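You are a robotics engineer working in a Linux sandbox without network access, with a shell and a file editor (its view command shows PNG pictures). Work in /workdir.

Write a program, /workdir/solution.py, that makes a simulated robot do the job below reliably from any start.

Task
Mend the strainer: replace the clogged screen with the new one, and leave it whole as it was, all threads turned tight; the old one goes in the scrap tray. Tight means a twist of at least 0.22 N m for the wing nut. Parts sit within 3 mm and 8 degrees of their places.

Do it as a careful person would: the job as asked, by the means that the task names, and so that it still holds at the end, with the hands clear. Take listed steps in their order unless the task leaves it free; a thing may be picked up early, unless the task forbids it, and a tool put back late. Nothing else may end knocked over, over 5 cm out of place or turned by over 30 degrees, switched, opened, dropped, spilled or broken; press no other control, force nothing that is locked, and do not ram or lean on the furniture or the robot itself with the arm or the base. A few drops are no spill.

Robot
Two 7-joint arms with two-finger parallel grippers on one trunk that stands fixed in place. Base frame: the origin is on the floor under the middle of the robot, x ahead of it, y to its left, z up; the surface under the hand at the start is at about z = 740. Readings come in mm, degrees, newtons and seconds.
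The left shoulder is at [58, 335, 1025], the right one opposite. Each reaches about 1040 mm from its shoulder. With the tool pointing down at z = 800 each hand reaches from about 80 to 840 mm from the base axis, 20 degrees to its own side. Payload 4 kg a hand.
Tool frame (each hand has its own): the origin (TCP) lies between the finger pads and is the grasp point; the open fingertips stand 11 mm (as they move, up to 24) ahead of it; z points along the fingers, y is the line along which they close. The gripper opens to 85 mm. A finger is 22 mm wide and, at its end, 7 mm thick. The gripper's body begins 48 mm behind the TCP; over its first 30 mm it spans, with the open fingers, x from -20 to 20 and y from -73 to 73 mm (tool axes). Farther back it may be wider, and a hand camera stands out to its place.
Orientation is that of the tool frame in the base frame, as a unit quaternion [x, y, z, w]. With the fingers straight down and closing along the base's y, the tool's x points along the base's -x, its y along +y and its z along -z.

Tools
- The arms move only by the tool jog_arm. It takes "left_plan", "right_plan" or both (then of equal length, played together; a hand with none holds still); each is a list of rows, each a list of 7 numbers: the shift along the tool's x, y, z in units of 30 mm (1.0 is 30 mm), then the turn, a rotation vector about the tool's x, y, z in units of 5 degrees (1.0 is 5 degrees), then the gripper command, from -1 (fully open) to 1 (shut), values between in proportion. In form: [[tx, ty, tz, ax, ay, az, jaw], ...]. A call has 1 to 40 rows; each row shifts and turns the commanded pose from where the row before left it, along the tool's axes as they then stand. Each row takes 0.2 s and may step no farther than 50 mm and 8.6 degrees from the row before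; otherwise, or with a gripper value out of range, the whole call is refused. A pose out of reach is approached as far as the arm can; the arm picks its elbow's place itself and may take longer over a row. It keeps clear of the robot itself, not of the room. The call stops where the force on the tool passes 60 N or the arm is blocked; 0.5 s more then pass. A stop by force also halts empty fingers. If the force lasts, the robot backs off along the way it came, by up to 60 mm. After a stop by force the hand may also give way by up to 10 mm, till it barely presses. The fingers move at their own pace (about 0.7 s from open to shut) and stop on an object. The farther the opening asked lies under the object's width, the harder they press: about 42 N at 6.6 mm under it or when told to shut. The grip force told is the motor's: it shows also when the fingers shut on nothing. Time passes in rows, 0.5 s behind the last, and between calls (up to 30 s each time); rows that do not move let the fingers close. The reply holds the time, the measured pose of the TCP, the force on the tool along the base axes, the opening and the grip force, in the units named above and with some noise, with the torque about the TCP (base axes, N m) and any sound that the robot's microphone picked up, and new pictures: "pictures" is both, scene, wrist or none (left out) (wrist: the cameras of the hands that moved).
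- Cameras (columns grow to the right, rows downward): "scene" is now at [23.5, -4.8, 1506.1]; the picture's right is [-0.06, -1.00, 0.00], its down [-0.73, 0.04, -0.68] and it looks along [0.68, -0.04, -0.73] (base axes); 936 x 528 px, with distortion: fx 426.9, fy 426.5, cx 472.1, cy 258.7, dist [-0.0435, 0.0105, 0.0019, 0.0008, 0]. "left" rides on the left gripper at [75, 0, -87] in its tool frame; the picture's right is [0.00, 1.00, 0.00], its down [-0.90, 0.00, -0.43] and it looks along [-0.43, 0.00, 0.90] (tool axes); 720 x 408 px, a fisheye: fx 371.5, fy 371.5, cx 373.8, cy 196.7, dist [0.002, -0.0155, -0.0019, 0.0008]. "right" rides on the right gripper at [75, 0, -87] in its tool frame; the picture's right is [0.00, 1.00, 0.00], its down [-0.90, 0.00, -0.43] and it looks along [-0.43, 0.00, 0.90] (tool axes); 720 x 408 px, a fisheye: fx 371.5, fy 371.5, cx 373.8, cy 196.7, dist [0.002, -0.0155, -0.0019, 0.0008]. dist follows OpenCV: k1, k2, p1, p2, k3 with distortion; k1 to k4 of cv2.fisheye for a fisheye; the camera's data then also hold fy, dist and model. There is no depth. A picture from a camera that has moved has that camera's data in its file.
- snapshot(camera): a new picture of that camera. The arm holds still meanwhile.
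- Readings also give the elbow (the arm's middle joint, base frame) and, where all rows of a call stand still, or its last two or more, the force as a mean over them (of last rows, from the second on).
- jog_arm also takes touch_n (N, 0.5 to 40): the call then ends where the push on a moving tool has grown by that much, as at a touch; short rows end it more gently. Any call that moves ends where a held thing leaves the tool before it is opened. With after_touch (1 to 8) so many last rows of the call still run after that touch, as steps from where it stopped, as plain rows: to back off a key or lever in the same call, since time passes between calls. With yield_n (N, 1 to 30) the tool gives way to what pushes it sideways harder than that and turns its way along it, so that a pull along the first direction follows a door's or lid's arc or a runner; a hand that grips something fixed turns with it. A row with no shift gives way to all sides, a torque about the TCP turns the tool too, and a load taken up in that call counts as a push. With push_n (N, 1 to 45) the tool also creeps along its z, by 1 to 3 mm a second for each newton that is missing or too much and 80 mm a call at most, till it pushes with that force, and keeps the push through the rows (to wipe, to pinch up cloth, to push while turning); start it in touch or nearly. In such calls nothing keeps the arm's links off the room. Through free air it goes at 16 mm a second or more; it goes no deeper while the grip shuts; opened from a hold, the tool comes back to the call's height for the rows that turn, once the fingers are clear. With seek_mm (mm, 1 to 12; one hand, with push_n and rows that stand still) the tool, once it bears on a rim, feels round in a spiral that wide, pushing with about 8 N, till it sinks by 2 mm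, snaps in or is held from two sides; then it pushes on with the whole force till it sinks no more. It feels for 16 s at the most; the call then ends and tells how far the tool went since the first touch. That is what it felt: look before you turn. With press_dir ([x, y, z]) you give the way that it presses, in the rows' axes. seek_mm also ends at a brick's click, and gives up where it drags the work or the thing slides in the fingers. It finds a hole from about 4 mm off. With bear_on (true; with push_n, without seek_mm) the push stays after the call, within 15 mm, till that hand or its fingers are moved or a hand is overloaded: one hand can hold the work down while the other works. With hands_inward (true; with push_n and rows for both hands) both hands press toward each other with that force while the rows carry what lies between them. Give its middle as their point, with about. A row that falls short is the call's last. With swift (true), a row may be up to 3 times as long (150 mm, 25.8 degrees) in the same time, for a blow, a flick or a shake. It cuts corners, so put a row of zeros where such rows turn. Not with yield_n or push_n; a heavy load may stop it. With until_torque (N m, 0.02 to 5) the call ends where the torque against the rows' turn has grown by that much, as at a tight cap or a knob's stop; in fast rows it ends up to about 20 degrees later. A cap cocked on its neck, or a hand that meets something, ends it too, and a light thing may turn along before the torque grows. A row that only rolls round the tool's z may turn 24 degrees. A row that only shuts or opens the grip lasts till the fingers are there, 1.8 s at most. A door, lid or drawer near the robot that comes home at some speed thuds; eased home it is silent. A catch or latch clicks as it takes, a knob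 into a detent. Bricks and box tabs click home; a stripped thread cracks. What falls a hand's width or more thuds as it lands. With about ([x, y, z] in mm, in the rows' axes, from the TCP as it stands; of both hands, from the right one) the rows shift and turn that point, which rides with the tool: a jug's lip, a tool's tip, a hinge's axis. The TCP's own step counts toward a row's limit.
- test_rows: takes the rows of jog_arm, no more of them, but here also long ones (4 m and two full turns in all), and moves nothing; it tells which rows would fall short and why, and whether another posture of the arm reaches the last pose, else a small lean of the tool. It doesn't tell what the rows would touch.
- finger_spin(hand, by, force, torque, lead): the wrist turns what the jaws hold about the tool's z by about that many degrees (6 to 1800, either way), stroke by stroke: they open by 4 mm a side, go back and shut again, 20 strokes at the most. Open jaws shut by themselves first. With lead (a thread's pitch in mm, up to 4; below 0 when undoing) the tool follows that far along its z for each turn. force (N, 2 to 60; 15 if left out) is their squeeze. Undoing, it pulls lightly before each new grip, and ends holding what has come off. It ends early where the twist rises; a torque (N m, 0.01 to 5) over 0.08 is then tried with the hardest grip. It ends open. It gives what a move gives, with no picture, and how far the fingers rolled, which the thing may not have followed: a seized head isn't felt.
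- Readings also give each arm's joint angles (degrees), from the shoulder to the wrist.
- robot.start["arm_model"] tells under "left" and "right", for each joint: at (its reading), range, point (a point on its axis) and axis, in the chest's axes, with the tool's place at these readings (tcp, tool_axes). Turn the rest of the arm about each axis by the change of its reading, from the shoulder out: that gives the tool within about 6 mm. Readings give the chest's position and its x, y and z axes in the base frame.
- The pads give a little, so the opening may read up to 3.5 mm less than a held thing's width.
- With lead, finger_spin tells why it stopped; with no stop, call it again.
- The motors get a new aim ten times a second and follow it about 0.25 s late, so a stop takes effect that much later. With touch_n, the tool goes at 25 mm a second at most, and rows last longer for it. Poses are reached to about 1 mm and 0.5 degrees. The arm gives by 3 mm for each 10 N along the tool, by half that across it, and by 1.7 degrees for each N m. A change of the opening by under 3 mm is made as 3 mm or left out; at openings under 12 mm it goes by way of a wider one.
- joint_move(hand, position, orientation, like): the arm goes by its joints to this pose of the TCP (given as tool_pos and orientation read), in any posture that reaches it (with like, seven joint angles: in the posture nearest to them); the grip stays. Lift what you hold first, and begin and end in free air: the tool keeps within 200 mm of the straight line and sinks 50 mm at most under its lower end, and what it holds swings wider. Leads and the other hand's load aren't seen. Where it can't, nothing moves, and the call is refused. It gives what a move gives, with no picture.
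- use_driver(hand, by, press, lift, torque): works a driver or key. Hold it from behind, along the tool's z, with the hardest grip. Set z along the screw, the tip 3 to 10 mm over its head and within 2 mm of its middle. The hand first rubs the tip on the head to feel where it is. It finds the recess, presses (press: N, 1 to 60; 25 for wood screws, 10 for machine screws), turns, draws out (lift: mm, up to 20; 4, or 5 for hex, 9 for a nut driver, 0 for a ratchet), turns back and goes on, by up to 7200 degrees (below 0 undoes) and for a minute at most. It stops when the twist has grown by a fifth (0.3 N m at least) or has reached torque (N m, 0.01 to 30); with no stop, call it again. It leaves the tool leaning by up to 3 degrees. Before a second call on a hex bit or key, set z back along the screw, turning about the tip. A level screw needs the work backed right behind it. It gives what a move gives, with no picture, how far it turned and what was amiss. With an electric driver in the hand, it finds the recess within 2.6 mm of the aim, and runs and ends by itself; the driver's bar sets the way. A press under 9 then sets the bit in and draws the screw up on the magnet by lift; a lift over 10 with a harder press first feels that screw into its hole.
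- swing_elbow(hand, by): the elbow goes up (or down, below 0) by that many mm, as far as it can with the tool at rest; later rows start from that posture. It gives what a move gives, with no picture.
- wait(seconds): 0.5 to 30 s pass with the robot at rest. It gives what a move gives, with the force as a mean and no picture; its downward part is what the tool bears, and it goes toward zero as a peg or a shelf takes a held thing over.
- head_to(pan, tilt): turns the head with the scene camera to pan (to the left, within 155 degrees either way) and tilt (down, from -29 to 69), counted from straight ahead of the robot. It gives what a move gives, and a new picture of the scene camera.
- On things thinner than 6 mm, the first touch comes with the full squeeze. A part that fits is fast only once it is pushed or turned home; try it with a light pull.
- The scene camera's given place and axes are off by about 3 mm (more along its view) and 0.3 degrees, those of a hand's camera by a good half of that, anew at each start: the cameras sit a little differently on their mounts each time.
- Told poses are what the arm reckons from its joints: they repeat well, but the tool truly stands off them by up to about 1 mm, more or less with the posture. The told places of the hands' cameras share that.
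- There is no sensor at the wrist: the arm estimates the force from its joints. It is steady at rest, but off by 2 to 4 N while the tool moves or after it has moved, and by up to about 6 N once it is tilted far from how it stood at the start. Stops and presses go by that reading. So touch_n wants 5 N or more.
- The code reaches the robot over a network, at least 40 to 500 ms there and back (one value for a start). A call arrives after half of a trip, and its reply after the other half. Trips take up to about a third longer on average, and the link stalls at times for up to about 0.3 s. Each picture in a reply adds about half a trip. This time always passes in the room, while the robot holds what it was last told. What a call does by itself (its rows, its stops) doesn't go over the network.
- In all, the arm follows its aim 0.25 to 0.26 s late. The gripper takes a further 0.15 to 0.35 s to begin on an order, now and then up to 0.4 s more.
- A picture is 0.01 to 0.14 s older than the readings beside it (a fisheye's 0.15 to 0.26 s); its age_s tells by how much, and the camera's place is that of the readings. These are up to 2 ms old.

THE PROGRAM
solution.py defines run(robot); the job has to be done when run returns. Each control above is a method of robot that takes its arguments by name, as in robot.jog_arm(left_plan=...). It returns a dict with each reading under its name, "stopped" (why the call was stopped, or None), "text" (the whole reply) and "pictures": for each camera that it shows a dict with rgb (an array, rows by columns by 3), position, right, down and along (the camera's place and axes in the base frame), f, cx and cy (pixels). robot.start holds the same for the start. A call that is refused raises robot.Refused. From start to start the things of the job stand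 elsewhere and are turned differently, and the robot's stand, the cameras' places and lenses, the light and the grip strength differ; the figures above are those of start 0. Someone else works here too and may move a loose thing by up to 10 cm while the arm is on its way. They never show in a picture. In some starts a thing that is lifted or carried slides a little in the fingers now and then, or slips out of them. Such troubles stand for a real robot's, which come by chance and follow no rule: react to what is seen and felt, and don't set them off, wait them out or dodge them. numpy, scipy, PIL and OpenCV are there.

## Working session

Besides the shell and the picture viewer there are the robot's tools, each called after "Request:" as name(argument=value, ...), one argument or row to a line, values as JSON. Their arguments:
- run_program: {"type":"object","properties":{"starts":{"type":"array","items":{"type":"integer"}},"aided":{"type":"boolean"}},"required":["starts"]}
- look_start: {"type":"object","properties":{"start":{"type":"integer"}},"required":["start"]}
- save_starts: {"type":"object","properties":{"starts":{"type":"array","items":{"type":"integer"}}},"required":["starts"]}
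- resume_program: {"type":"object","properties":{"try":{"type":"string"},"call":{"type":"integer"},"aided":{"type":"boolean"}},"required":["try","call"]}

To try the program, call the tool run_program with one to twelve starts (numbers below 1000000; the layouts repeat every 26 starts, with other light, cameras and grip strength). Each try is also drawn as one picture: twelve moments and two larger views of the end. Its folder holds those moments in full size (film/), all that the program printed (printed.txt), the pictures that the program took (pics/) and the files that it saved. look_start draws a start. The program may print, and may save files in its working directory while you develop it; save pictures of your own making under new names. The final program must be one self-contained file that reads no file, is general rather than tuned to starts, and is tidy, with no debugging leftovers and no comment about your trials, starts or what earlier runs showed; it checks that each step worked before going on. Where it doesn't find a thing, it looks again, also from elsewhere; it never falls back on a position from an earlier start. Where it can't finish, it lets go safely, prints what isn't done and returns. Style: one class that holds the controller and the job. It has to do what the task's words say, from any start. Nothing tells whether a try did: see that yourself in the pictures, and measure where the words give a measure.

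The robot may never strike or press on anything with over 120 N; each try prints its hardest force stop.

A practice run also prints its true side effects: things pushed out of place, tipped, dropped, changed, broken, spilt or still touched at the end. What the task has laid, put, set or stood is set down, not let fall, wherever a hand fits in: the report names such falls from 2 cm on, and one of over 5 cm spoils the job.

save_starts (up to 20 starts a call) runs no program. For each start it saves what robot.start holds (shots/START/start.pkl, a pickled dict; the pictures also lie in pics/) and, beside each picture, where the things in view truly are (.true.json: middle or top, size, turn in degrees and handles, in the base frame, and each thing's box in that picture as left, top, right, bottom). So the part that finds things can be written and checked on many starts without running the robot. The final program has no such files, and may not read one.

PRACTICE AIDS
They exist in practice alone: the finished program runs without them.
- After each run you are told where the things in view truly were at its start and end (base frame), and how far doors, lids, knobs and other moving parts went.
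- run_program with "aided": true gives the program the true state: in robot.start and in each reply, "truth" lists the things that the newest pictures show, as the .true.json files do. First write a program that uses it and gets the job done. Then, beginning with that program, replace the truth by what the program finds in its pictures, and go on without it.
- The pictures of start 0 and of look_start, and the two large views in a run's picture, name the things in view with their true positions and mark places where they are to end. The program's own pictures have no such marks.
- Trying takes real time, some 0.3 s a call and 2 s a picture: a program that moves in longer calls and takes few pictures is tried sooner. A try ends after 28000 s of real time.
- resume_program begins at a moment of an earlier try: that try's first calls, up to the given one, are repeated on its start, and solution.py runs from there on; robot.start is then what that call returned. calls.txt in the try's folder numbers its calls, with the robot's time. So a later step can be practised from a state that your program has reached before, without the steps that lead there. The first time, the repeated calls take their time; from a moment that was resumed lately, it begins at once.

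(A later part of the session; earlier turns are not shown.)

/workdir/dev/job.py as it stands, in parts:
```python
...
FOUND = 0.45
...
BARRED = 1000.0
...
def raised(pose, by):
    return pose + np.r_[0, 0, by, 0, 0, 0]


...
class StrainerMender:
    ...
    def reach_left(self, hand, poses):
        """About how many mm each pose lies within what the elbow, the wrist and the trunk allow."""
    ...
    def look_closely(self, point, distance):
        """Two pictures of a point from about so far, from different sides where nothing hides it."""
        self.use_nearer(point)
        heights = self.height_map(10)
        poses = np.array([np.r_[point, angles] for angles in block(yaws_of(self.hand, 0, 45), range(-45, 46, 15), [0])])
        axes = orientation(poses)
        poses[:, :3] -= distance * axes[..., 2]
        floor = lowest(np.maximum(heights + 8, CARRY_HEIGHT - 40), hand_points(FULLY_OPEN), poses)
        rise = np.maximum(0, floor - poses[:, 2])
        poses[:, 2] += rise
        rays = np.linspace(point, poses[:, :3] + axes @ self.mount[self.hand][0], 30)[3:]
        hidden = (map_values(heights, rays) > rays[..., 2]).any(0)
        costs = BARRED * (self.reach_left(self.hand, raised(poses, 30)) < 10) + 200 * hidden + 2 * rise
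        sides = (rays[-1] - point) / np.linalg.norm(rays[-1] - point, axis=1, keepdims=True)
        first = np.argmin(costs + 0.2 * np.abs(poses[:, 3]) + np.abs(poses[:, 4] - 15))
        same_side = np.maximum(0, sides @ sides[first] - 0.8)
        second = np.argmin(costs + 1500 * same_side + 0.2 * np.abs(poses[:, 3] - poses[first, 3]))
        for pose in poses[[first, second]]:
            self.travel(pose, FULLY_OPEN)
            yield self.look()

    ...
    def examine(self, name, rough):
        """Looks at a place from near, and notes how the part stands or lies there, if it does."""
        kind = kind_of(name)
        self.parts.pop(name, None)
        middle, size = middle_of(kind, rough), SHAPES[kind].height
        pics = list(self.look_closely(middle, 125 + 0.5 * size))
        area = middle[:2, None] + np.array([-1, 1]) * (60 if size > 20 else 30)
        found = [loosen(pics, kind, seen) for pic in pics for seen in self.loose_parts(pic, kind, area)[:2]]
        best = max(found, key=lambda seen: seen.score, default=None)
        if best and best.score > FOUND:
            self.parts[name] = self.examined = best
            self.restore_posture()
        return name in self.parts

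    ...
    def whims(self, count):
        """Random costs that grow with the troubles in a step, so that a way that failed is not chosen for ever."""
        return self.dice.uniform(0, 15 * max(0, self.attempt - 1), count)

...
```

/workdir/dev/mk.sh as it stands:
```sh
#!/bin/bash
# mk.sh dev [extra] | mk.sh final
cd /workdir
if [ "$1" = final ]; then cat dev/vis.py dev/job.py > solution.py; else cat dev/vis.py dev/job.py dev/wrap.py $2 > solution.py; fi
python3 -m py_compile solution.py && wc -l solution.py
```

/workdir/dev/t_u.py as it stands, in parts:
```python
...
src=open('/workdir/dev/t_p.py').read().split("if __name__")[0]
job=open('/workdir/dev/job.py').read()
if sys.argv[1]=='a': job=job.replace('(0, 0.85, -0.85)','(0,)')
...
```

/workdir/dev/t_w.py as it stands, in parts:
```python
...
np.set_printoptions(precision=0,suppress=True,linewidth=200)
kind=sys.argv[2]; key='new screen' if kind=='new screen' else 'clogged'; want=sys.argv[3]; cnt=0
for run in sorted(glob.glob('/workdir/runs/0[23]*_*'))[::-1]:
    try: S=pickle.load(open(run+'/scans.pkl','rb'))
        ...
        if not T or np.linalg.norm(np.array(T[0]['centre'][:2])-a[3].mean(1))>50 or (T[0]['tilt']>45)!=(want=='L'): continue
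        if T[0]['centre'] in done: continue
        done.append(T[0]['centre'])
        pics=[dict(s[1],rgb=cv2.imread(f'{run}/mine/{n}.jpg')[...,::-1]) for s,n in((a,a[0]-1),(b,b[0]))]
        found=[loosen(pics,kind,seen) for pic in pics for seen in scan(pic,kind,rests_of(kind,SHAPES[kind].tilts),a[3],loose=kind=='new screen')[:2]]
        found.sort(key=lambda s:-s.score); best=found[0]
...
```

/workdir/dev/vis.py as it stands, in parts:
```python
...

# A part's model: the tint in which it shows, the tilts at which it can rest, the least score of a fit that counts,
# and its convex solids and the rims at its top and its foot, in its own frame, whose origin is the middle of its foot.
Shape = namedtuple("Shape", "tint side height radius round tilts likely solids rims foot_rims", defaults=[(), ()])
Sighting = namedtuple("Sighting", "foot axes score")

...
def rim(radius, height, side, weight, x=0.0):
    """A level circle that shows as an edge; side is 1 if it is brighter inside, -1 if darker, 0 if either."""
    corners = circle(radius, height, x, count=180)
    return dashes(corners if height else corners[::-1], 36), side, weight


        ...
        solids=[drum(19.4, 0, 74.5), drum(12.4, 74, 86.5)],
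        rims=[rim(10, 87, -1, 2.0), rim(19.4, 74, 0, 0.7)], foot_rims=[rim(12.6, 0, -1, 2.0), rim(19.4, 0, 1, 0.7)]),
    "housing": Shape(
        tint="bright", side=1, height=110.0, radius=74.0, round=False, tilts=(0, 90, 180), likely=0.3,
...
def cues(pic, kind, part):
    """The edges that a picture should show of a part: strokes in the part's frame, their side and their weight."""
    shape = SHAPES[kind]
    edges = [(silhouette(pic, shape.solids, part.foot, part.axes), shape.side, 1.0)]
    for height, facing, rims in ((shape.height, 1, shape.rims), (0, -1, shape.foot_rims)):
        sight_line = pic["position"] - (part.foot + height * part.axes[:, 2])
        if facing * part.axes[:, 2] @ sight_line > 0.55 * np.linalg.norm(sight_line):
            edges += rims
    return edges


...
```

```bash
cd /workdir; R=runs/040_start175; grep -E "EXAM|Trouble|^AT.*screen|   -> (left|right|push)" $R/log.txt | cut -c1-150 | head -40
```

```text
AT #334 new screen [549.0, 400.0, 783.0] yaw 127.0 tilt 180
AT #334 screen gasket [490.0, 271.0, 744.0] yaw -90.0 tilt 0
AT #334 clogged screen [680.0, -169.0, 787.0] yaw -93.0 tilt 0
EXAM new screen 0.74 [549.1 400.2 783. ] t180 h0 T=[549.0, 400.0, 783.0] z[740.0, 827.0] yaw 127.0 tilt 180
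   -> left 38.5 [543.5 400.2 778.2   0.   40.    0. ] [443.5 390.3 759.4] 90 [  0. -50.   0.]
AT #355 new screen [401.0, 388.0, 760.0] yaw 90.0 tilt 90
EXAM new screen 0.66 [399.6 387.2 759.4] t90 h-91 T=[401.0, 388.0, 760.0] z[732.0, 787.0] yaw 90.0 tilt 90
   -> left 38.5 [388.1 387.4 768.1  -0.9   0.    0. ] [593.5 389.6 759.4] 90 [-0.9  0.   0. ]
AT #374 new screen [551.0, 390.0, 760.0] yaw 90.0 tilt 90
EXAM new screen 0.67 [562.8 390.4 759.4] t90 h90 T=[551.0, 390.0, 760.0] z[732.0, 787.0] yaw 90.0 tilt 90
   -> left 38.5 [578.7 390.5 767.  180.3  30.    0. ] [550.  400.3 740. ] 0 [150.3 -60.    0. ]
AT #401 new screen [550.0, 399.0, 783.0] yaw 105.0 tilt 180
EXAM new screen 0.76 [549.5 399.7 783. ] t180 h0 T=[550.0, 399.0, 783.0] z[740.0, 827.0] yaw 105.0 tilt 180
   -> left 38.5 [543.9 399.7 778.2   0.   40.    0. ] [443.5 390.3 759.4] 90 [  0. -50.   0.]
AT #421 new screen [382.0, 391.0, 894.0] yaw 90.0 tilt 90
AT #427 new screen [382.0, 389.0, 760.0] yaw 90.0 tilt 90
EXAM new screen 0.62 [381.8 388.7 759.4] t90 h-89 T=[382.0, 389.0, 760.0] z[736.0, 783.0] yaw 90.0 tilt 90
   -> left 38.5 [370.3 388.5 768.1   0.6   0.    0. ] [593.5 400.8 759.4] 90 [0.6 0.  0. ]
AT #446 new screen [551.0, 399.0, 760.0] yaw 91.0 tilt 90
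EXAM new screen 0.68 [550.5 399.4 759.4] t90 h-89 T=[551.0, 399.0, 760.0] z[736.0, 783.0] yaw 91.0 tilt 90
   -> left 38.5 [534.7 399.2 767.    0.9  30.    0. ] [550.  400.3 740. ] 0 [ 90.9 -60.    0. ]
AT #465 new screen [550.0, 401.0, 783.0] yaw 168.0 tilt 0
EXAM new screen 0.69 [549.6 401.  783.5] t0 h0 T=[550.0, 401.0, 783.0] z[740.0, 827.0] yaw 168.0 tilt 0
Trouble with the new screen: no grip reaches it.
EXAM new screen 0.70 [549.8 400.4 783.5] t0 h0 T=[550.0, 401.0, 783.0] z[740.0, 827.0] yaw 168.0 tilt 0
AT #491 new screen [630.0, 90.0, 905.0] yaw 168.0 tilt 0
AT #496 new screen [630.0, 90.0, 835.0] yaw 167.0 tilt 0
AT #506 screen gasket [630.0, 89.0, 906.0] yaw -90.0 tilt 0
AT #513 screen gasket [630.0, 90.0, 871.0] yaw -90.0 tilt 0
EXAM left nut 0.80 [576.9 186.2 746. ] t0 h15 T=[577.0, 186.0, 752.0] z[740.0, 764.0] yaw 15.0 tilt 0
   -> left 21.5 [571.5 184.7 768.   15.1  20.    0. ] [530.  240.3 740. ] 0 [15.1 20.   0. ]
EXAM left nut 0.75 [529.5 240.  746. ] t0 h20 T=[530.0, 240.0, 752.0] z[740.0, 764.0] yaw 20.0 tilt 0
```

```bash
cd /workdir; R=runs/040_start175; grep -B8 "EXAM new screen 0.67" $R/log.txt | grep -E "SCAN|LOOSE" | cut -c1-200; N=$(grep -B8 "EXAM new screen 0.67" $R/log.txt | grep SCAN | head -1 | cut -d' ' -f3); python3 - <<E
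import cv2,numpy as np
ims=[cv2.imread(f'/workdir/{r}/mine/{n}.jpg')[0:260,230:520] for r,n in (('$R',$N-1),('$R',$N),('runs/029_start137',67),('runs/029_start137',68))]
cv2.imwrite('/workdir/v/a.png',cv2.resize(np.hstack(ims),None,fx=1.4,fy=1.4,interpolation=cv2.INTER_CUBIC))
E
```

```text
SCAN pic 7 new screen 0.73*1.00@[562 390 759]t90h90 0.71*1.00@[551 390 759]t90h-90 0.46*0.75@[576 390 759]t90h-91 0.34*0.82@[541 390 759]t90h92 T=[551.0, 390.0, 760.0] z[732.0, 787.0] yaw 90.0 tilt 90
LOOSE new screen 0.73->0.67 mid=[563. 390. 759.] tilt=90 h=90 xz=0.00
LOOSE new screen 0.71->0.66 mid=[551. 391. 759.] tilt=90 h=-90 xz=0.00
SCAN pic 7 new screen 0.60*0.99@[568 392 759]t90h92 0.45*0.92@[552 398 759]t90h-82 0.36*1.00@[565 399 759]t90h75 0.36*0.91@[543 391 759]t90h-89 T=[551.0, 390.0, 760.0] z[732.0, 787.0] yaw 90.0 tilt 90
LOOSE new screen 0.60->0.54 mid=[567. 390. 759.] tilt=90 h=90 xz=0.00
LOOSE new screen 0.43->0.42 mid=[565. 390. 762.] tilt=94 h=92 xz=0.00
```

View /workdir/v/a.png

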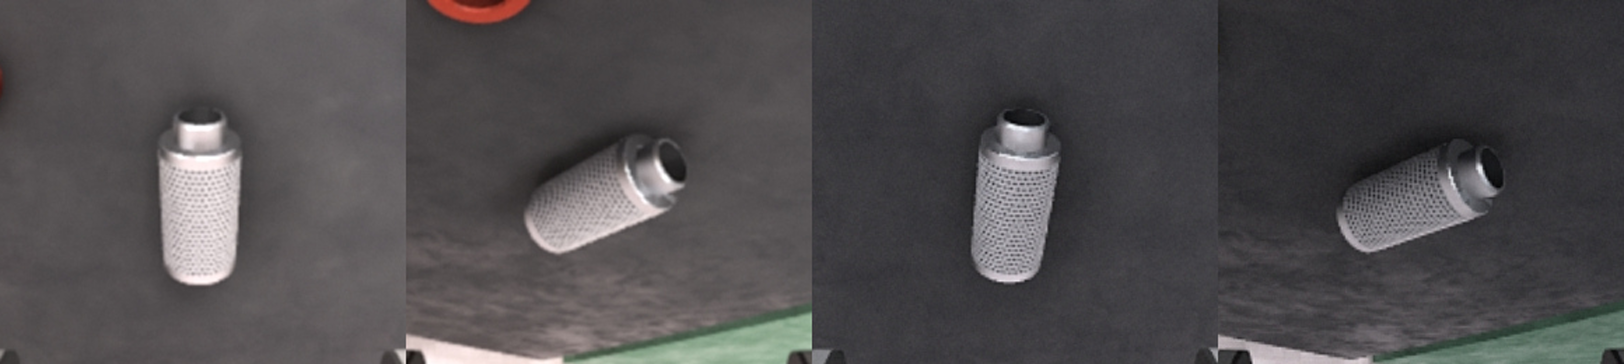

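```bash
cd /workdir; sed -i "s#runs/0\[23\]\*_\*'))\[::-1\]#runs/0[234]*_*'))[::-1]#; s/if T\[0\]\['centre'\] in done: continue/if (T[0]['centre'],T[0]['yaw']) in done: continue/; s/done.append(T\[0\]\['centre'\])/done.append((T[0]['centre'],T[0]['yaw']))/; s/key='new screen' if kind=='new screen' else 'clogged'/key={'old screen':'clogged','ring':'gasket'}.get(kind,kind)/; s/loose=kind=='new screen'/loose=SHAPES[kind].tint=='bright'/" dev/t_w.py; sed 's/> 0.55 \* np.linalg/> 0.25 * np.linalg/' dev/vis.py > dev/vis_t.py; export OMP_NUM_THREADS=1; python3 dev/t_w.py vis.py "new screen" L 20 > /tmp/a.txt & python3 dev/t_w.py vis_t.py "new screen" L 20 > /tmp/b.txt; wait; paste /tmp/a.txt <(cut -d' ' -f3- /tmp/b.txt)
```

```text
040_start175 3 0.74 err=0.2 t180/180 rival=0.43	0.84 err=0.1 t180/180 rival=0.43
040_start175 5 0.66 err=1.8 t90/90 rival=0.63	0.54 err=1.1 t90/90 rival=0.39
040_start175 7 0.67 err=11.5 t90/90 rival=0.66	0.58 err=1.1 t90/90 rival=0.30
040_start175 9 0.76 err=0.8 t180/180 rival=0.43	0.85 err=0.9 t180/180 rival=0.42
040_start175 12 0.62 err=0.7 t90/90 rival=0.57	0.51 err=1.0 t90/90 rival=0.38
040_start175 14 0.68 err=0.9 t90/90 rival=0.68	0.58 err=1.2 t90/90 rival=0.30
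039_start184 58 0.77 err=1.4 t90/90 rival=0.59	0.77 err=1.4 t90/90 rival=0.59
039_start183 63 0.77 err=1.6 t90/90 rival=0.59	0.69 err=0.9 t90/90 rival=0.45
039_start183 65 0.74 err=2.3 t90/90 rival=0.63	0.63 err=1.4 t90/90 rival=0.45
039_start175 59 0.60 err=7.2 t90/99 rival=0.53	0.41 err=6.6 t90/99 rival=0.37
039_start175 61 0.63 err=1.0 t90/90 rival=0.42	0.57 err=0.8 t90/90 rival=0.27
039_start175 63 0.77 err=0.9 t180/180 rival=0.44	0.86 err=0.6 t180/180 rival=0.42
037_start171 59 0.69 err=0.7 t90/90 rival=0.54	0.69 err=0.7 t90/90 rival=0.00
029_start137 66 0.69 err=0.9 t90/90 rival=0.46	0.64 err=1.3 t90/90 rival=0.41
029_start137 68 0.67 err=1.0 t90/90 rival=0.66	0.61 err=0.6 t90/90 rival=0.35
028_start131 68 0.77 err=0.9 t90/90 rival=0.00	0.77 err=0.9 t90/90 rival=0.00
028_start130 63 0.67 err=1.2 t90/90 rival=0.55	0.67 err=1.2 t90/90 rival=0.41
028_start126 73 0.53 err=1.0 t90/90 rival=0.00	0.53 err=1.0 t90/90 rival=0.00
```

```bash
cd /workdir; python3 - <<'E'
s=open('dev/vis.py').read()
a='''        if facing * part.axes[:, 2] @ sight_line > 0.55 * np.linalg.norm(sight_line):
            edges += rims
'''
b='''        share = np.interp(facing * part.axes[:, 2] @ sight_line / np.linalg.norm(sight_line), (0.15, 0.65), (0, 1))
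        edges += [(strokes, side, share * weight) for strokes, side, weight in rims if share]
'''
assert a in s
open('dev/vis_t.py','w').write(s.replace(a,b))
E
export OMP_NUM_THREADS=1; python3 dev/t_w.py vis_t.py "new screen" L 20 > /tmp/b.txt & python3 dev/t_w.py vis.py "housing" L 14 > /tmp/c.txt; wait; paste /tmp/a.txt <(cut -d' ' -f3- /tmp/b.txt);  python3 dev/t_w.py vis_t.py "housing" L 14 > /tmp/d.txt;  paste /tmp/c.txt <(cut -d' ' -f3- /tmp/d.txt)
```

```text
040_start175 3 0.74 err=0.2 t180/180 rival=0.43	0.81 err=0.1 t180/180 rival=0.40
040_start175 5 0.66 err=1.8 t90/90 rival=0.63	0.57 err=1.4 t90/90 rival=0.41
040_start175 7 0.67 err=11.5 t90/90 rival=0.66	0.59 err=1.1 t90/90 rival=0.33
040_start175 9 0.76 err=0.8 t180/180 rival=0.43	0.82 err=0.8 t180/180 rival=0.40
040_start175 12 0.62 err=0.7 t90/90 rival=0.57	0.54 err=0.9 t90/90 rival=0.40
040_start175 14 0.68 err=0.9 t90/90 rival=0.68	0.59 err=1.0 t90/90 rival=0.33
039_start184 58 0.77 err=1.4 t90/90 rival=0.59	0.77 err=1.4 t90/90 rival=0.55
039_start183 63 0.77 err=1.6 t90/90 rival=0.59	0.70 err=0.9 t90/90 rival=0.46
039_start183 65 0.74 err=2.3 t90/90 rival=0.63	0.64 err=1.5 t90/90 rival=0.47
039_start175 59 0.60 err=7.2 t90/99 rival=0.53	0.44 err=1.5 t96/99 rival=0.42
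039_start175 61 0.63 err=1.0 t90/90 rival=0.42	0.59 err=0.8 t90/90 rival=0.30
039_start175 63 0.77 err=0.9 t180/180 rival=0.44	0.83 err=0.7 t180/180 rival=0.40
037_start171 59 0.69 err=0.7 t90/90 rival=0.54	0.65 err=0.9 t90/90 rival=0.47
029_start137 66 0.69 err=0.9 t90/90 rival=0.46	0.64 err=1.1 t90/90 rival=0.37
029_start137 68 0.67 err=1.0 t90/90 rival=0.66	0.62 err=0.6 t90/90 rival=0.39
028_start131 68 0.77 err=0.9 t90/90 rival=0.00	0.77 err=0.9 t90/90 rival=0.00
028_start130 63 0.67 err=1.2 t90/90 rival=0.55	0.61 err=1.2 t90/90 rival=0.46
028_start126 73 0.53 err=1.0 t90/90 rival=0.00	0.53 err=1.0 t90/90 rival=0.00
Still running in the background as job /tmp/bash_jobs.1000/b60c2af4937e (pid 10878).
```

```bash
paste /tmp/c.txt <(cut -d' ' -f3- /tmp/d.txt); cat /workdir/dev/t_f.py | head -30
```

```text
039_start184 74 0.48 err=3.6 t89/94 rival=0.18	0.37 err=3.0 t90/94 rival=0.22
039_start182 45 0.55 err=0.4 t89/89 rival=0.34	0.55 err=0.4 t89/89 rival=0.34
039_start181 65 0.45 err=0.5 t89/89 rival=0.00	0.37 err=1.5 t90/89 rival=0.24
039_start179 48 0.53 err=1.3 t87/89 rival=0.34	0.42 err=0.8 t88/89 rival=0.34
039_start177 64 0.47 err=2.2 t87/89 rival=0.26	0.33 err=6.2 t83/89 rival=0.26
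039_start174 44 0.54 err=1.9 t86/89 rival=0.00	0.43 err=3.5 t85/89 rival=0.31
037_start170 45 0.58 err=2.9 t90/89 rival=0.31	0.58 err=2.9 t90/89 rival=0.25
037_start170 47 0.52 err=2.5 t86/89 rival=0.00	0.41 err=1.5 t90/89 rival=0.27
037_start169 45 0.44 err=2.8 t90/89 rival=0.29	0.44 err=2.8 t90/89 rival=0.29
037_start168 45 0.37 err=2.0 t84/83 rival=0.28	0.37 err=2.0 t84/83 rival=0.25
037_start168 58 0.53 err=0.7 t88/89 rival=0.00	0.43 err=1.1 t87/89 rival=0.00
037_start166 47 0.52 err=0.8 t89/89 rival=0.30	0.52 err=0.8 t88/89 rival=0.00
037_start164 45 0.57 err=2.5 t86/89 rival=0.25	0.42 err=2.2 t90/89 rival=0.25
037_start163 45 0.52 err=1.6 t89/89 rival=0.33	0.45 err=1.9 t90/89 rival=0.33
import sys; sys.path.insert(0,'/workdir/dev')
from dv import load
exec(open('/workdir/dev/t_p.py').read().split("if __name__")[0])
m=mender('021_start104',232); m.parts={}
d='/workdir/runs/034_start150/pics/'
t=scan(load(d+'018_scene.png'),'tray',rests_of('tray',[0]),WORK_AREA); print([(s.foot,round(s.score,2)) for s in t[:2]]); m.parts['tray']=t[0]
rests=[r._replace(foot=r.foot+162*UP) for r in rests_of('nut',[0])]
for f in ('019_scene','043_scene','046_right','053_left','059_right','065_left','072_right','078_left'):
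    pic=load(d+f+'.png')
    for k in ('position','right','down','along'): pic[k]=np.array(pic[k])
    q=m.without_lookalikes(pic,'nut')
    if f=='019_scene': cv2.imwrite('/workdir/v/a.png',cv2.resize(q['rgb'][130:330,330:650,::-1],None,fx=3,fy=3))
    print(f,[(s.foot[:2].round().tolist(),round(s.score,2)) for s in scan(q,'nut',rests,WORK_AREA)[:6]])
```

```bash
cd /workdir; python3 - <<'E'
def edit(p,pairs):
    s=open(p).read()
    for a,b in pairs:
        assert s.count(a)==1,(s.count(a),a)
        s=s.replace(a,b)
    open(p,'w').write(s)
edit('dev/vis.py',[
('''# A part's model: the tint in which it shows, the tilts at which it can rest, the least score of a fit that counts,
# and its convex solids and the rims at its top and its foot, in its own frame, whose origin is the middle of its foot.
Shape = namedtuple("Shape", "tint side height radius round tilts likely solids rims foot_rims", defaults=[(), ()])
''','''# A part's model, in a frame whose origin is the middle of its foot: the tint in which it shows, the tilts at which it
# can rest, the least score of a fit that counts, its convex solids, the rims at its top and at its foot, and how far
# off its axis the rims can be seen.
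Shape = namedtuple("Shape", "tint side height radius round tilts likely solids rims foot_rims rim_view",
                   defaults=[(), (), 56.6])
'''),
('''        rims=[rim(10, 87, -1, 2.0), rim(19.4, 74, 0, 0.7)], foot_rims=[rim(12.6, 0, -1, 2.0), rim(19.4, 0, 1, 0.7)]),''',
'''        rims=[rim(10, 87, -1, 2.0), rim(19.4, 74, 0, 0.7)],
        foot_rims=[rim(12.6, 0, -1, 2.0), rim(19.4, 0, 1, 0.7)], rim_view=75.0),'''),
('''> 0.55 * np.linalg.norm(sight_line):''','''> np.cos(np.radians(shape.rim_view)) * np.linalg.norm(sight_line):'''),
])
edit('dev/job.py',[
('''        costs = BARRED * (self.reach_left(self.hand, raised(poses, 30)) < 10) + 200 * hidden + 2 * rise
''','''        costs = (BARRED * (self.reach_left(self.hand, raised(poses, 30)) < 10) + 200 * hidden + 2 * rise
                 + self.whims(len(poses)))
'''),
('''        if best and best.score > FOUND:
''','''        if best and best.score > FOUND - 0.015 * self.attempt:
'''),
('''        """Looks at a place from near, and notes how the part stands or lies there, if it does."""
''','''        """Looks at a place from near, and notes how the part stands or lies there; after troubles, more readily."""
'''),
])
E
grep -n "\.side\b\|side=" dev/vis.py; awk 'length>120' dev/vis.py dev/job.py; export OMP_NUM_THREADS=1; timeout 550 python3 dev/t_w.py vis.py "new screen" S 44 > /tmp/a.txt; paste <(head -22 /tmp/a.txt) <(tail -n +23 /tmp/a.txt) | sed 's/_start/_/g'
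```

```text
78:        tint="yellow", side=1, height=12.0, radius=23.0, round=False, tilts=(0, 90, 118, 180), likely=0.35,
82:        tint="red", side=1, height=9.0, radius=20.0, round=True, tilts=(0, 90), likely=0.4,
86:        tint="bright", side=1, height=87.0, radius=20.0, round=True, tilts=(0, 90, 180), likely=0.28,
91:        tint="bright", side=1, height=110.0, radius=74.0, round=False, tilts=(0, 90, 180), likely=0.3,
97:        tint="yellow", side=1, height=35.0, radius=92.0, round=False, tilts=(0,), likely=0.45,
235:    edges = [(silhouette(pic, shape.solids, part.foot, part.axes), shape.side, 1.0)]
040_175 16 0.74 err=1.0 t0/0 rival=0.29	037_167 12 0.81 err=0.7 t0/0 rival=0.35
039_184 12 0.69 err=1.4 t0/0 rival=0.30	037_166 12 0.77 err=0.5 t0/0 rival=0.28
039_184 60 0.79 err=1.5 t0/0 rival=0.29	037_165 12 0.83 err=0.7 t0/0 rival=0.25
039_183 12 0.80 err=0.7 t0/0 rival=0.33	037_164 12 0.71 err=1.0 t0/0 rival=0.26
039_183 67 0.82 err=1.6 t0/0 rival=0.42	037_163 12 0.80 err=0.9 t0/0 rival=0.28
039_182 12 0.76 err=1.0 t0/0 rival=0.33	037_162 12 0.78 err=0.8 t0/0 rival=0.28
039_181 12 0.77 err=1.3 t0/0 rival=0.29	037_161 12 0.77 err=1.4 t0/0 rival=0.27
039_180 12 0.68 err=1.6 t1/0 rival=0.30	036_160 12 0.80 err=1.8 t0/0 rival=0.36
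039_179 14 0.70 err=1.0 t0/0 rival=0.23	036_159 12 0.82 err=1.3 t0/0 rival=0.32
039_178 12 0.74 err=1.4 t0/0 rival=0.30	036_158 12 0.82 err=2.1 t0/0 rival=0.36
039_177 12 0.75 err=1.0 t0/0 rival=0.27	036_157 12 0.77 err=1.1 t0/0 rival=0.30
039_176 12 0.79 err=1.0 t0/0 rival=0.39	036_156 12 0.67 err=2.5 t0/0 rival=0.25
039_175 12 0.76 err=0.6 t0/0 rival=0.30	036_155 12 0.79 err=1.1 t0/0 rival=0.29
039_174 12 0.69 err=1.4 t0/0 rival=0.35	036_154 12 0.72 err=0.6 t0/0 rival=0.25
039_173 12 0.80 err=0.5 t0/0 rival=0.31	036_152 12 0.80 err=0.7 t0/0 rival=0.28
037_172 12 0.78 err=0.7 t0/0 rival=0.31	036_152 59 0.84 err=0.7 t0/0 rival=0.27
037_171 12 0.85 err=0.6 t0/0 rival=0.35	036_151 12 0.74 err=1.1 t0/0 rival=0.29
037_171 61 0.82 err=0.6 t0/0 rival=0.44	036_150 12 0.81 err=0.6 t0/0 rival=0.35
037_170 12 0.74 err=1.3 t0/0 rival=0.24	036_148 12 0.71 err=1.1 t0/0 rival=0.32
037_169 12 0.76 err=0.8 t0/0 rival=0.24	036_147 12 0.79 err=1.2 t0/0 rival=0.35
037_168 12 0.83 err=1.0 t0/0 rival=0.35	029_141 12 0.80 err=1.4 t0/0 rival=0.28
037_168 54 0.82 err=1.5 t0/0 rival=0.41	029_140 12 0.75 err=1.1 t1/0 rival=0.33
```

```bash
cd /workdir; sed -i 's/ side=1,//; s/"tint side height/"tint height/; s/defaults=\[(), (), 56.6\]/defaults=[(), (), 57.0]/; s/part.axes), shape.side, 1.0)\]/part.axes), 1, 1.0)]/' dev/vis.py; rm dev/vis_t.py; sed -n 22,30p dev/vis.py; sed -n 76,101p dev/vis.py; sed -n 230,243p dev/vis.py; dev/mk.sh final; awk 'length>120' solution.py; python3 -m pyflakes solution.py 2>&1 | head; grep -nE "open\(|pickle|truth|imwrite|sleep" solution.py; cp solution.py dev/final_041.py
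```

```text
# A part's model, in a frame whose origin is the middle of its foot: the tint in which it shows, the tilts at which it
# can rest, the least score of a fit that counts, its convex solids, the rims at its top and at its foot, and how far
# off its axis the rims can be seen.
Shape = namedtuple("Shape", "tint height radius round tilts likely solids rims foot_rims rim_view",
                   defaults=[(), (), 57.0])
Sighting = namedtuple("Sighting", "foot axes score")


SHAPES = {
    "nut": Shape(
        tint="yellow", height=12.0, radius=23.0, round=False, tilts=(0, 90, 118, 180), likely=0.35,
        solids=[np.vstack([circle(9.5, 0), circle(9.2, 12)])]
        + [np.array([(way * r, y, z) for r, z in WING for y in (-2.75, 2.75)]) for way in (1, -1)]),
    "ring": Shape(
        tint="red", height=9.0, radius=20.0, round=True, tilts=(0, 90), likely=0.4,
        solids=[drum(19.5, 0, 9)],
        rims=[rim(13.2, 9, -1, 0.5)]),
    "new screen": Shape(
        tint="bright", height=87.0, radius=20.0, round=True, tilts=(0, 90, 180), likely=0.28,
        solids=[drum(19.4, 0, 74.5), drum(12.4, 74, 86.5)],
        rims=[rim(10, 87, -1, 2.0), rim(19.4, 74, 0, 0.7)],
        foot_rims=[rim(12.6, 0, -1, 2.0), rim(19.4, 0, 1, 0.7)], rim_view=75.0),
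    "housing": Shape(
        tint="bright", height=110.0, radius=74.0, round=False, tilts=(0, 90, 180), likely=0.3,
        solids=[drum(27.1, 86, 107), drum(24, 0, 110), block((-55, 55), (-8, 8), (88, 101))]
        + [drum(11.1, 86, 110, x) for x in STUDS],
        rims=[rim(24.1, 110, 0, 1.0), rim(27.1, 107, 0, 0.7)]
        + [rim(11.1, 110, 1, 0.8, x) for x in STUDS] + [rim(6.0, 110, 0, 0.3, x) for x in STUDS]),
    "tray": Shape(
        tint="yellow", height=35.0, radius=92.0, round=False, tilts=(0,), likely=0.45,
        solids=[np.vstack([drum(10, 0, 35, x, y) for x in (-65, 65) for y in (-45, 45)])]),
}
SHAPES["old screen"] = SHAPES["new screen"]._replace(tint="olive", rims=(), foot_rims=())



def cues(pic, kind, part):
    """The edges that a picture should show of a part: strokes in the part's frame, their side and their weight."""
    shape = SHAPES[kind]
    edges = [(silhouette(pic, shape.solids, part.foot, part.axes), 1, 1.0)]
    for height, facing, rims in ((shape.height, 1, shape.rims), (0, -1, shape.foot_rims)):
        sight_line = pic["position"] - (part.foot + height * part.axes[:, 2])
        if facing * part.axes[:, 2] @ sight_line > np.cos(np.radians(shape.rim_view)) * np.linalg.norm(sight_line):
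            edges += rims
    return edges


def fit(pics, kind, part, ways, fine=True):
1453 solution.py
python3.13: No module named pyflakes
```

Request:
run_program(
  starts=[185,186,187,188,189,190,191,192,193,194,195,196],
)

```text
start 185: the program ran to its end; ended at 1327 s after 538 calls; force stops 0; side effects: none; picture: runs/041_start185/film.png
truly, at the start (base frame, mm): new screen middle [755.0, 168.0, 783.0], turned -163.0 degrees; strainer housing middle [680.0, 40.0, 847.0], turned -90.0 degrees; wing nut middle [680.0, 102.0, 914.0], turned -90.0 degrees; wing nut middle [680.0, -22.0, 914.0], turned -90.0 degrees; scrap tray top [641.0, -110.0, 744.0], turned -39.0 degrees
truly, at the end (base frame, mm): strainer housing middle [680.0, 40.0, 847.0], turned -90.0 degrees; wing nut middle [680.0, 102.0, 914.0], turned -112.0 degrees; wing nut middle [680.0, -22.0, 914.0], turned -112.0 degrees; clogged screen middle [641.0, -110.0, 787.0], turned -69.0 degrees; scrap tray top [641.0, -110.0, 744.0], turned -39.0 degrees

start 186: the program ran to its end; ended at 1186 s after 552 calls; force stops 0; side effects: none; picture: runs/041_start186/film.png
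truly, at the start (base frame, mm): new screen middle [529.0, 127.0, 783.0], turned -125.0 degrees; strainer housing middle [630.0, -10.0, 847.0], turned -90.0 degrees; wing nut middle [630.0, 52.0, 914.0], turned -90.0 degrees; wing nut middle [630.0, -72.0, 914.0], turned -90.0 degrees; scrap tray top [680.0, -270.0, 744.0], turned -90.0 degrees
truly, at the end (base frame, mm): strainer housing middle [630.0, -9.0, 847.0], turned -90.0 degrees; wing nut middle [630.0, 52.0, 914.0], turned -124.0 degrees; wing nut middle [630.0, -72.0, 914.0], turned -120.0 degrees; clogged screen middle [679.0, -270.0, 787.0], turned -90.0 degrees; scrap tray top [680.0, -270.0, 744.0], turned -90.0 degrees

start 187: the program ran to its end; ended at 1425 s after 595 calls; force stops 0; side effects: none; picture: runs/041_start187/film.png
truly, at the start (base frame, mm): new screen middle [684.0, 169.0, 783.0], turned 168.0 degrees; strainer housing middle [630.0, 40.0, 847.0], turned -90.0 degrees; wing nut middle [630.0, 102.0, 914.0], turned -90.0 degrees; wing nut middle [630.0, -22.0, 914.0], turned -90.0 degrees; scrap tray top [680.0, -220.0, 744.0], turned -90.0 degrees; scrap tray middle [680.0, -220.0, 757.0], turned -90.0 degrees
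truly, at the end (base frame, mm): strainer housing middle [630.0, 40.0, 847.0], turned -90.0 degrees; wing nut middle [630.0, 102.0, 914.0], turned 61.0 degrees; wing nut middle [630.0, -22.0, 914.0], turned -123.0 degrees; clogged screen middle [679.0, -220.0, 787.0], turned -89.0 degrees; scrap tray top [680.0, -220.0, 744.0], turned -90.0 degrees
Trouble with the left nut: it is not seen between the fingers.
Trouble with the left nut: stopped in row 13 (left hand): the held thing left the tool; the commanded pose is now the measured one.
Trouble with the right nut: stopped in row 5 (right hand): the held thing left the tool; the commanded pose is now the measured one.

start 188: the program ran to its end; ended at 1270 s after 530 calls; force stops 0; side effects: none; picture: runs/041_start188/film.png
truly, at the start (base frame, mm): new screen middle [782.0, 306.0, 783.0], turned -125.0 degrees; strainer housing middle [680.0, 90.0, 847.0], turned -90.0 degrees; wing nut middle [680.0, 152.0, 914.0], turned -90.0 degrees; wing nut middle [680.0, 28.0, 914.0], turned -90.0 degrees; scrap tray top [730.0, -170.0, 744.0], turned -90.0 degrees
truly, at the end (base frame, mm): strainer housing middle [680.0, 89.0, 847.0], turned -90.0 degrees; wing nut middle [680.0, 152.0, 914.0], turned -120.0 degrees; wing nut middle [680.0, 28.0, 914.0], turned -113.0 degrees; clogged screen middle [730.0, -170.0, 787.0], turned -90.0 degrees; scrap tray top [730.0, -170.0, 744.0], turned -90.0 degrees

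start 189: the program ran to its end; ended at 1185 s after 528 calls; force stops 0; side effects: none; picture: runs/041_start189/film.png
truly, at the start (base frame, mm): new screen middle [677.0, 262.0, 783.0], turned 170.0 degrees; strainer housing middle [630.0, 90.0, 847.0], turned -90.0 degrees; wing nut middle [630.0, 152.0, 914.0], turned -90.0 degrees; wing nut middle [630.0, 28.0, 914.0], turned -90.0 degrees; scrap tray top [680.0, -170.0, 744.0], turned -90.0 degrees
truly, at the end (base frame, mm): strainer housing middle [630.0, 90.0, 847.0], turned -90.0 degrees; wing nut middle [630.0, 152.0, 914.0], turned -118.0 degrees; wing nut middle [630.0, 28.0, 914.0], turned -118.0 degrees; clogged screen middle [680.0, -172.0, 787.0], turned -90.0 degrees; scrap tray top [680.0, -170.0, 744.0], turned -90.0 degrees

start 190: the program ran to its end; ended at 1529 s after 646 calls; force stops 0; side effects: none; picture: runs/041_start190/film.png
truly, at the start (base frame, mm): new screen middle [647.0, 239.0, 783.0], turned -1.0 degrees; strainer housing middle [630.0, -10.0, 847.0], turned -90.0 degrees; wing nut middle [630.0, 52.0, 914.0], turned -90.0 degrees; wing nut middle [630.0, -72.0, 914.0], turned -90.0 degrees; scrap tray top [680.0, -270.0, 744.0], turned -90.0 degrees
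truly, at the end (base frame, mm): strainer housing middle [630.0, -11.0, 847.0], turned -90.0 degrees; wing nut middle [630.0, 52.0, 914.0], turned 64.0 degrees; wing nut middle [630.0, -72.0, 914.0], turned -117.0 degrees; clogged screen middle [680.0, -271.0, 787.0], turned -90.0 degrees; scrap tray top [680.0, -270.0, 744.0], turned -90.0 degrees
Trouble with the new screen: stopped in row 4 (left hand): the held thing left the tool; the commanded pose is now the measured one.
Trouble with the new screen: stopped in row 3 (left hand): the held thing left the tool; the commanded pose is now the measured one.
Trouble with the right nut: it is not seen between the fingers.

start 191: the program ran to its end; ended at 1516 s after 639 calls; force stops 0; side effects: none; picture: runs/041_start191/film.png
truly, at the start (base frame, mm): new screen middle [681.0, 245.0, 783.0], turned 111.0 degrees; strainer housing middle [630.0, 90.0, 847.0], turned -90.0 degrees; wing nut middle [630.0, 152.0, 914.0], turned -90.0 degrees; wing nut middle [630.0, 28.0, 914.0], turned -90.0 degrees; scrap tray top [630.0, -56.0, 744.0], turned -5.0 degrees; scrap tray middle [630.0, -56.0, 757.0], turned -5.0 degrees
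truly, at the end (base frame, mm): strainer housing middle [630.0, 89.0, 847.0], turned -90.0 degrees; wing nut middle [630.0, 152.0, 914.0], turned 60.0 degrees; wing nut middle [630.0, 28.0, 914.0], turned 60.0 degrees; clogged screen middle [630.0, -56.0, 787.0], turned -77.0 degrees; scrap tray top [630.0, -56.0, 744.0], turned -5.0 degrees
Trouble with the right nut: stopped in row 23 (left hand): the held thing left the tool; the commanded pose is now the measured one.
Trouble with the housing: stopped in row 6 (left hand): the held thing left the tool; the commanded pose is now the measured one.
Trouble with the new screen: stopped in row 7 (left hand): the held thing left the tool; the commanded pose is now the measured one.
Trouble with the new screen: a pose was out of reach.

start 192: the program ran to its end; ended at 1245 s after 518 calls; force stops 0; side effects: none; picture: runs/041_start192/film.png
truly, at the start (base frame, mm): new screen middle [783.0, 138.0, 783.0], turned -24.0 degrees; strainer housing middle [630.0, -10.0, 847.0], turned -90.0 degrees; wing nut middle [630.0, 52.0, 914.0], turned -90.0 degrees; wing nut middle [630.0, -72.0, 914.0], turned -90.0 degrees; scrap tray top [680.0, -270.0, 744.0], turned -90.0 degrees
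truly, at the end (base frame, mm): strainer housing middle [631.0, -10.0, 847.0], turned -90.0 degrees; wing nut middle [630.0, 52.0, 914.0], turned -118.0 degrees; wing nut middle [630.0, -72.0, 914.0], turned 64.0 degrees; clogged screen middle [680.0, -271.0, 787.0], turned -90.0 degrees; scrap tray top [680.0, -270.0, 744.0], turned -90.0 degrees

start 193: the program ran to its end; ended at 1118 s after 531 calls; force stops 0; side effects: none; picture: runs/041_start193/film.png
truly, at the start (base frame, mm): new screen middle [525.0, -148.0, 783.0], turned -31.0 degrees; strainer housing middle [630.0, -60.0, 847.0], turned -90.0 degrees; wing nut middle [630.0, 2.0, 914.0], turned -90.0 degrees; wing nut middle [630.0, -122.0, 914.0], turned -90.0 degrees; scrap tray top [680.0, -320.0, 744.0], turned -90.0 degrees
truly, at the end (base frame, mm): strainer housing middle [630.0, -60.0, 847.0], turned -90.0 degrees; wing nut middle [630.0, 2.0, 914.0], turned 60.0 degrees; wing nut middle [630.0, -122.0, 914.0], turned -117.0 degrees; clogged screen middle [679.0, -320.0, 787.0], turned -90.0 degrees; scrap tray top [680.0, -320.0, 744.0], turned -90.0 degrees

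start 194: the program ran to its end; ended at 1169 s after 531 calls; force stops 0; side effects: none; picture: runs/041_start194/film.png
truly, at the start (base frame, mm): new screen middle [481.0, 13.0, 783.0], turned 147.0 degrees; strainer housing middle [630.0, -10.0, 847.0], turned -90.0 degrees; wing nut middle [630.0, 52.0, 914.0], turned -90.0 degrees; wing nut middle [630.0, -72.0, 914.0], turned -90.0 degrees; scrap tray top [680.0, -270.0, 744.0], turned -90.0 degrees
truly, at the end (base frame, mm): strainer housing middle [630.0, -9.0, 847.0], turned -90.0 degrees; wing nut middle [630.0, 52.0, 914.0], turned 62.0 degrees; wing nut middle [630.0, -72.0, 914.0], turned -120.0 degrees; clogged screen middle [680.0, -270.0, 787.0], turned -89.0 degrees; scrap tray top [680.0, -270.0, 744.0], turned -90.0 degrees

start 195: the program ran to its end; ended at 1279 s after 534 calls; force stops 0; side effects: none; picture: runs/041_start195/film.png
truly, at the start (base frame, mm): new screen middle [606.0, 296.0, 783.0], turned -80.0 degrees; strainer housing middle [680.0, 40.0, 847.0], turned -90.0 degrees; wing nut middle [680.0, 102.0, 914.0], turned -90.0 degrees; wing nut middle [680.0, -22.0, 914.0], turned -90.0 degrees; scrap tray top [730.0, -220.0, 744.0], turned -90.0 degrees
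truly, at the end (base frame, mm): strainer housing middle [680.0, 40.0, 847.0], turned -90.0 degrees; wing nut middle [680.0, 102.0, 914.0], turned -122.0 degrees; wing nut middle [680.0, -22.0, 914.0], turned -118.0 degrees; clogged screen middle [729.0, -221.0, 787.0], turned -90.0 degrees; scrap tray top [730.0, -220.0, 744.0], turned -90.0 degrees
Trouble with the housing: something is in its way.

start 196: the program ran to its end; ended at 1329 s after 527 calls; force stops 0; side effects: none; picture: runs/041_start196/film.png
truly, at the start (base frame, mm): new screen middle [624.0, 170.0, 783.0], turned 126.0 degrees; strainer housing middle [630.0, 40.0, 847.0], turned -90.0 degrees; wing nut middle [630.0, 102.0, 914.0], turned -90.0 degrees; wing nut middle [630.0, -22.0, 914.0], turned -90.0 degrees; scrap tray top [680.0, -220.0, 744.0], turned -90.0 degrees; scrap tray middle [680.0, -220.0, 757.0], turned -90.0 degrees
truly, at the end (base frame, mm): strainer housing middle [630.0, 40.0, 847.0], turned -90.0 degrees; wing nut middle [630.0, 102.0, 914.0], turned -112.0 degrees; wing nut middle [630.0, -22.0, 914.0], turned -126.0 degrees; clogged screen middle [679.0, -220.0, 787.0], turned -90.0 degrees; scrap tray top [680.0, -220.0, 744.0], turned -90.0 degrees
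```

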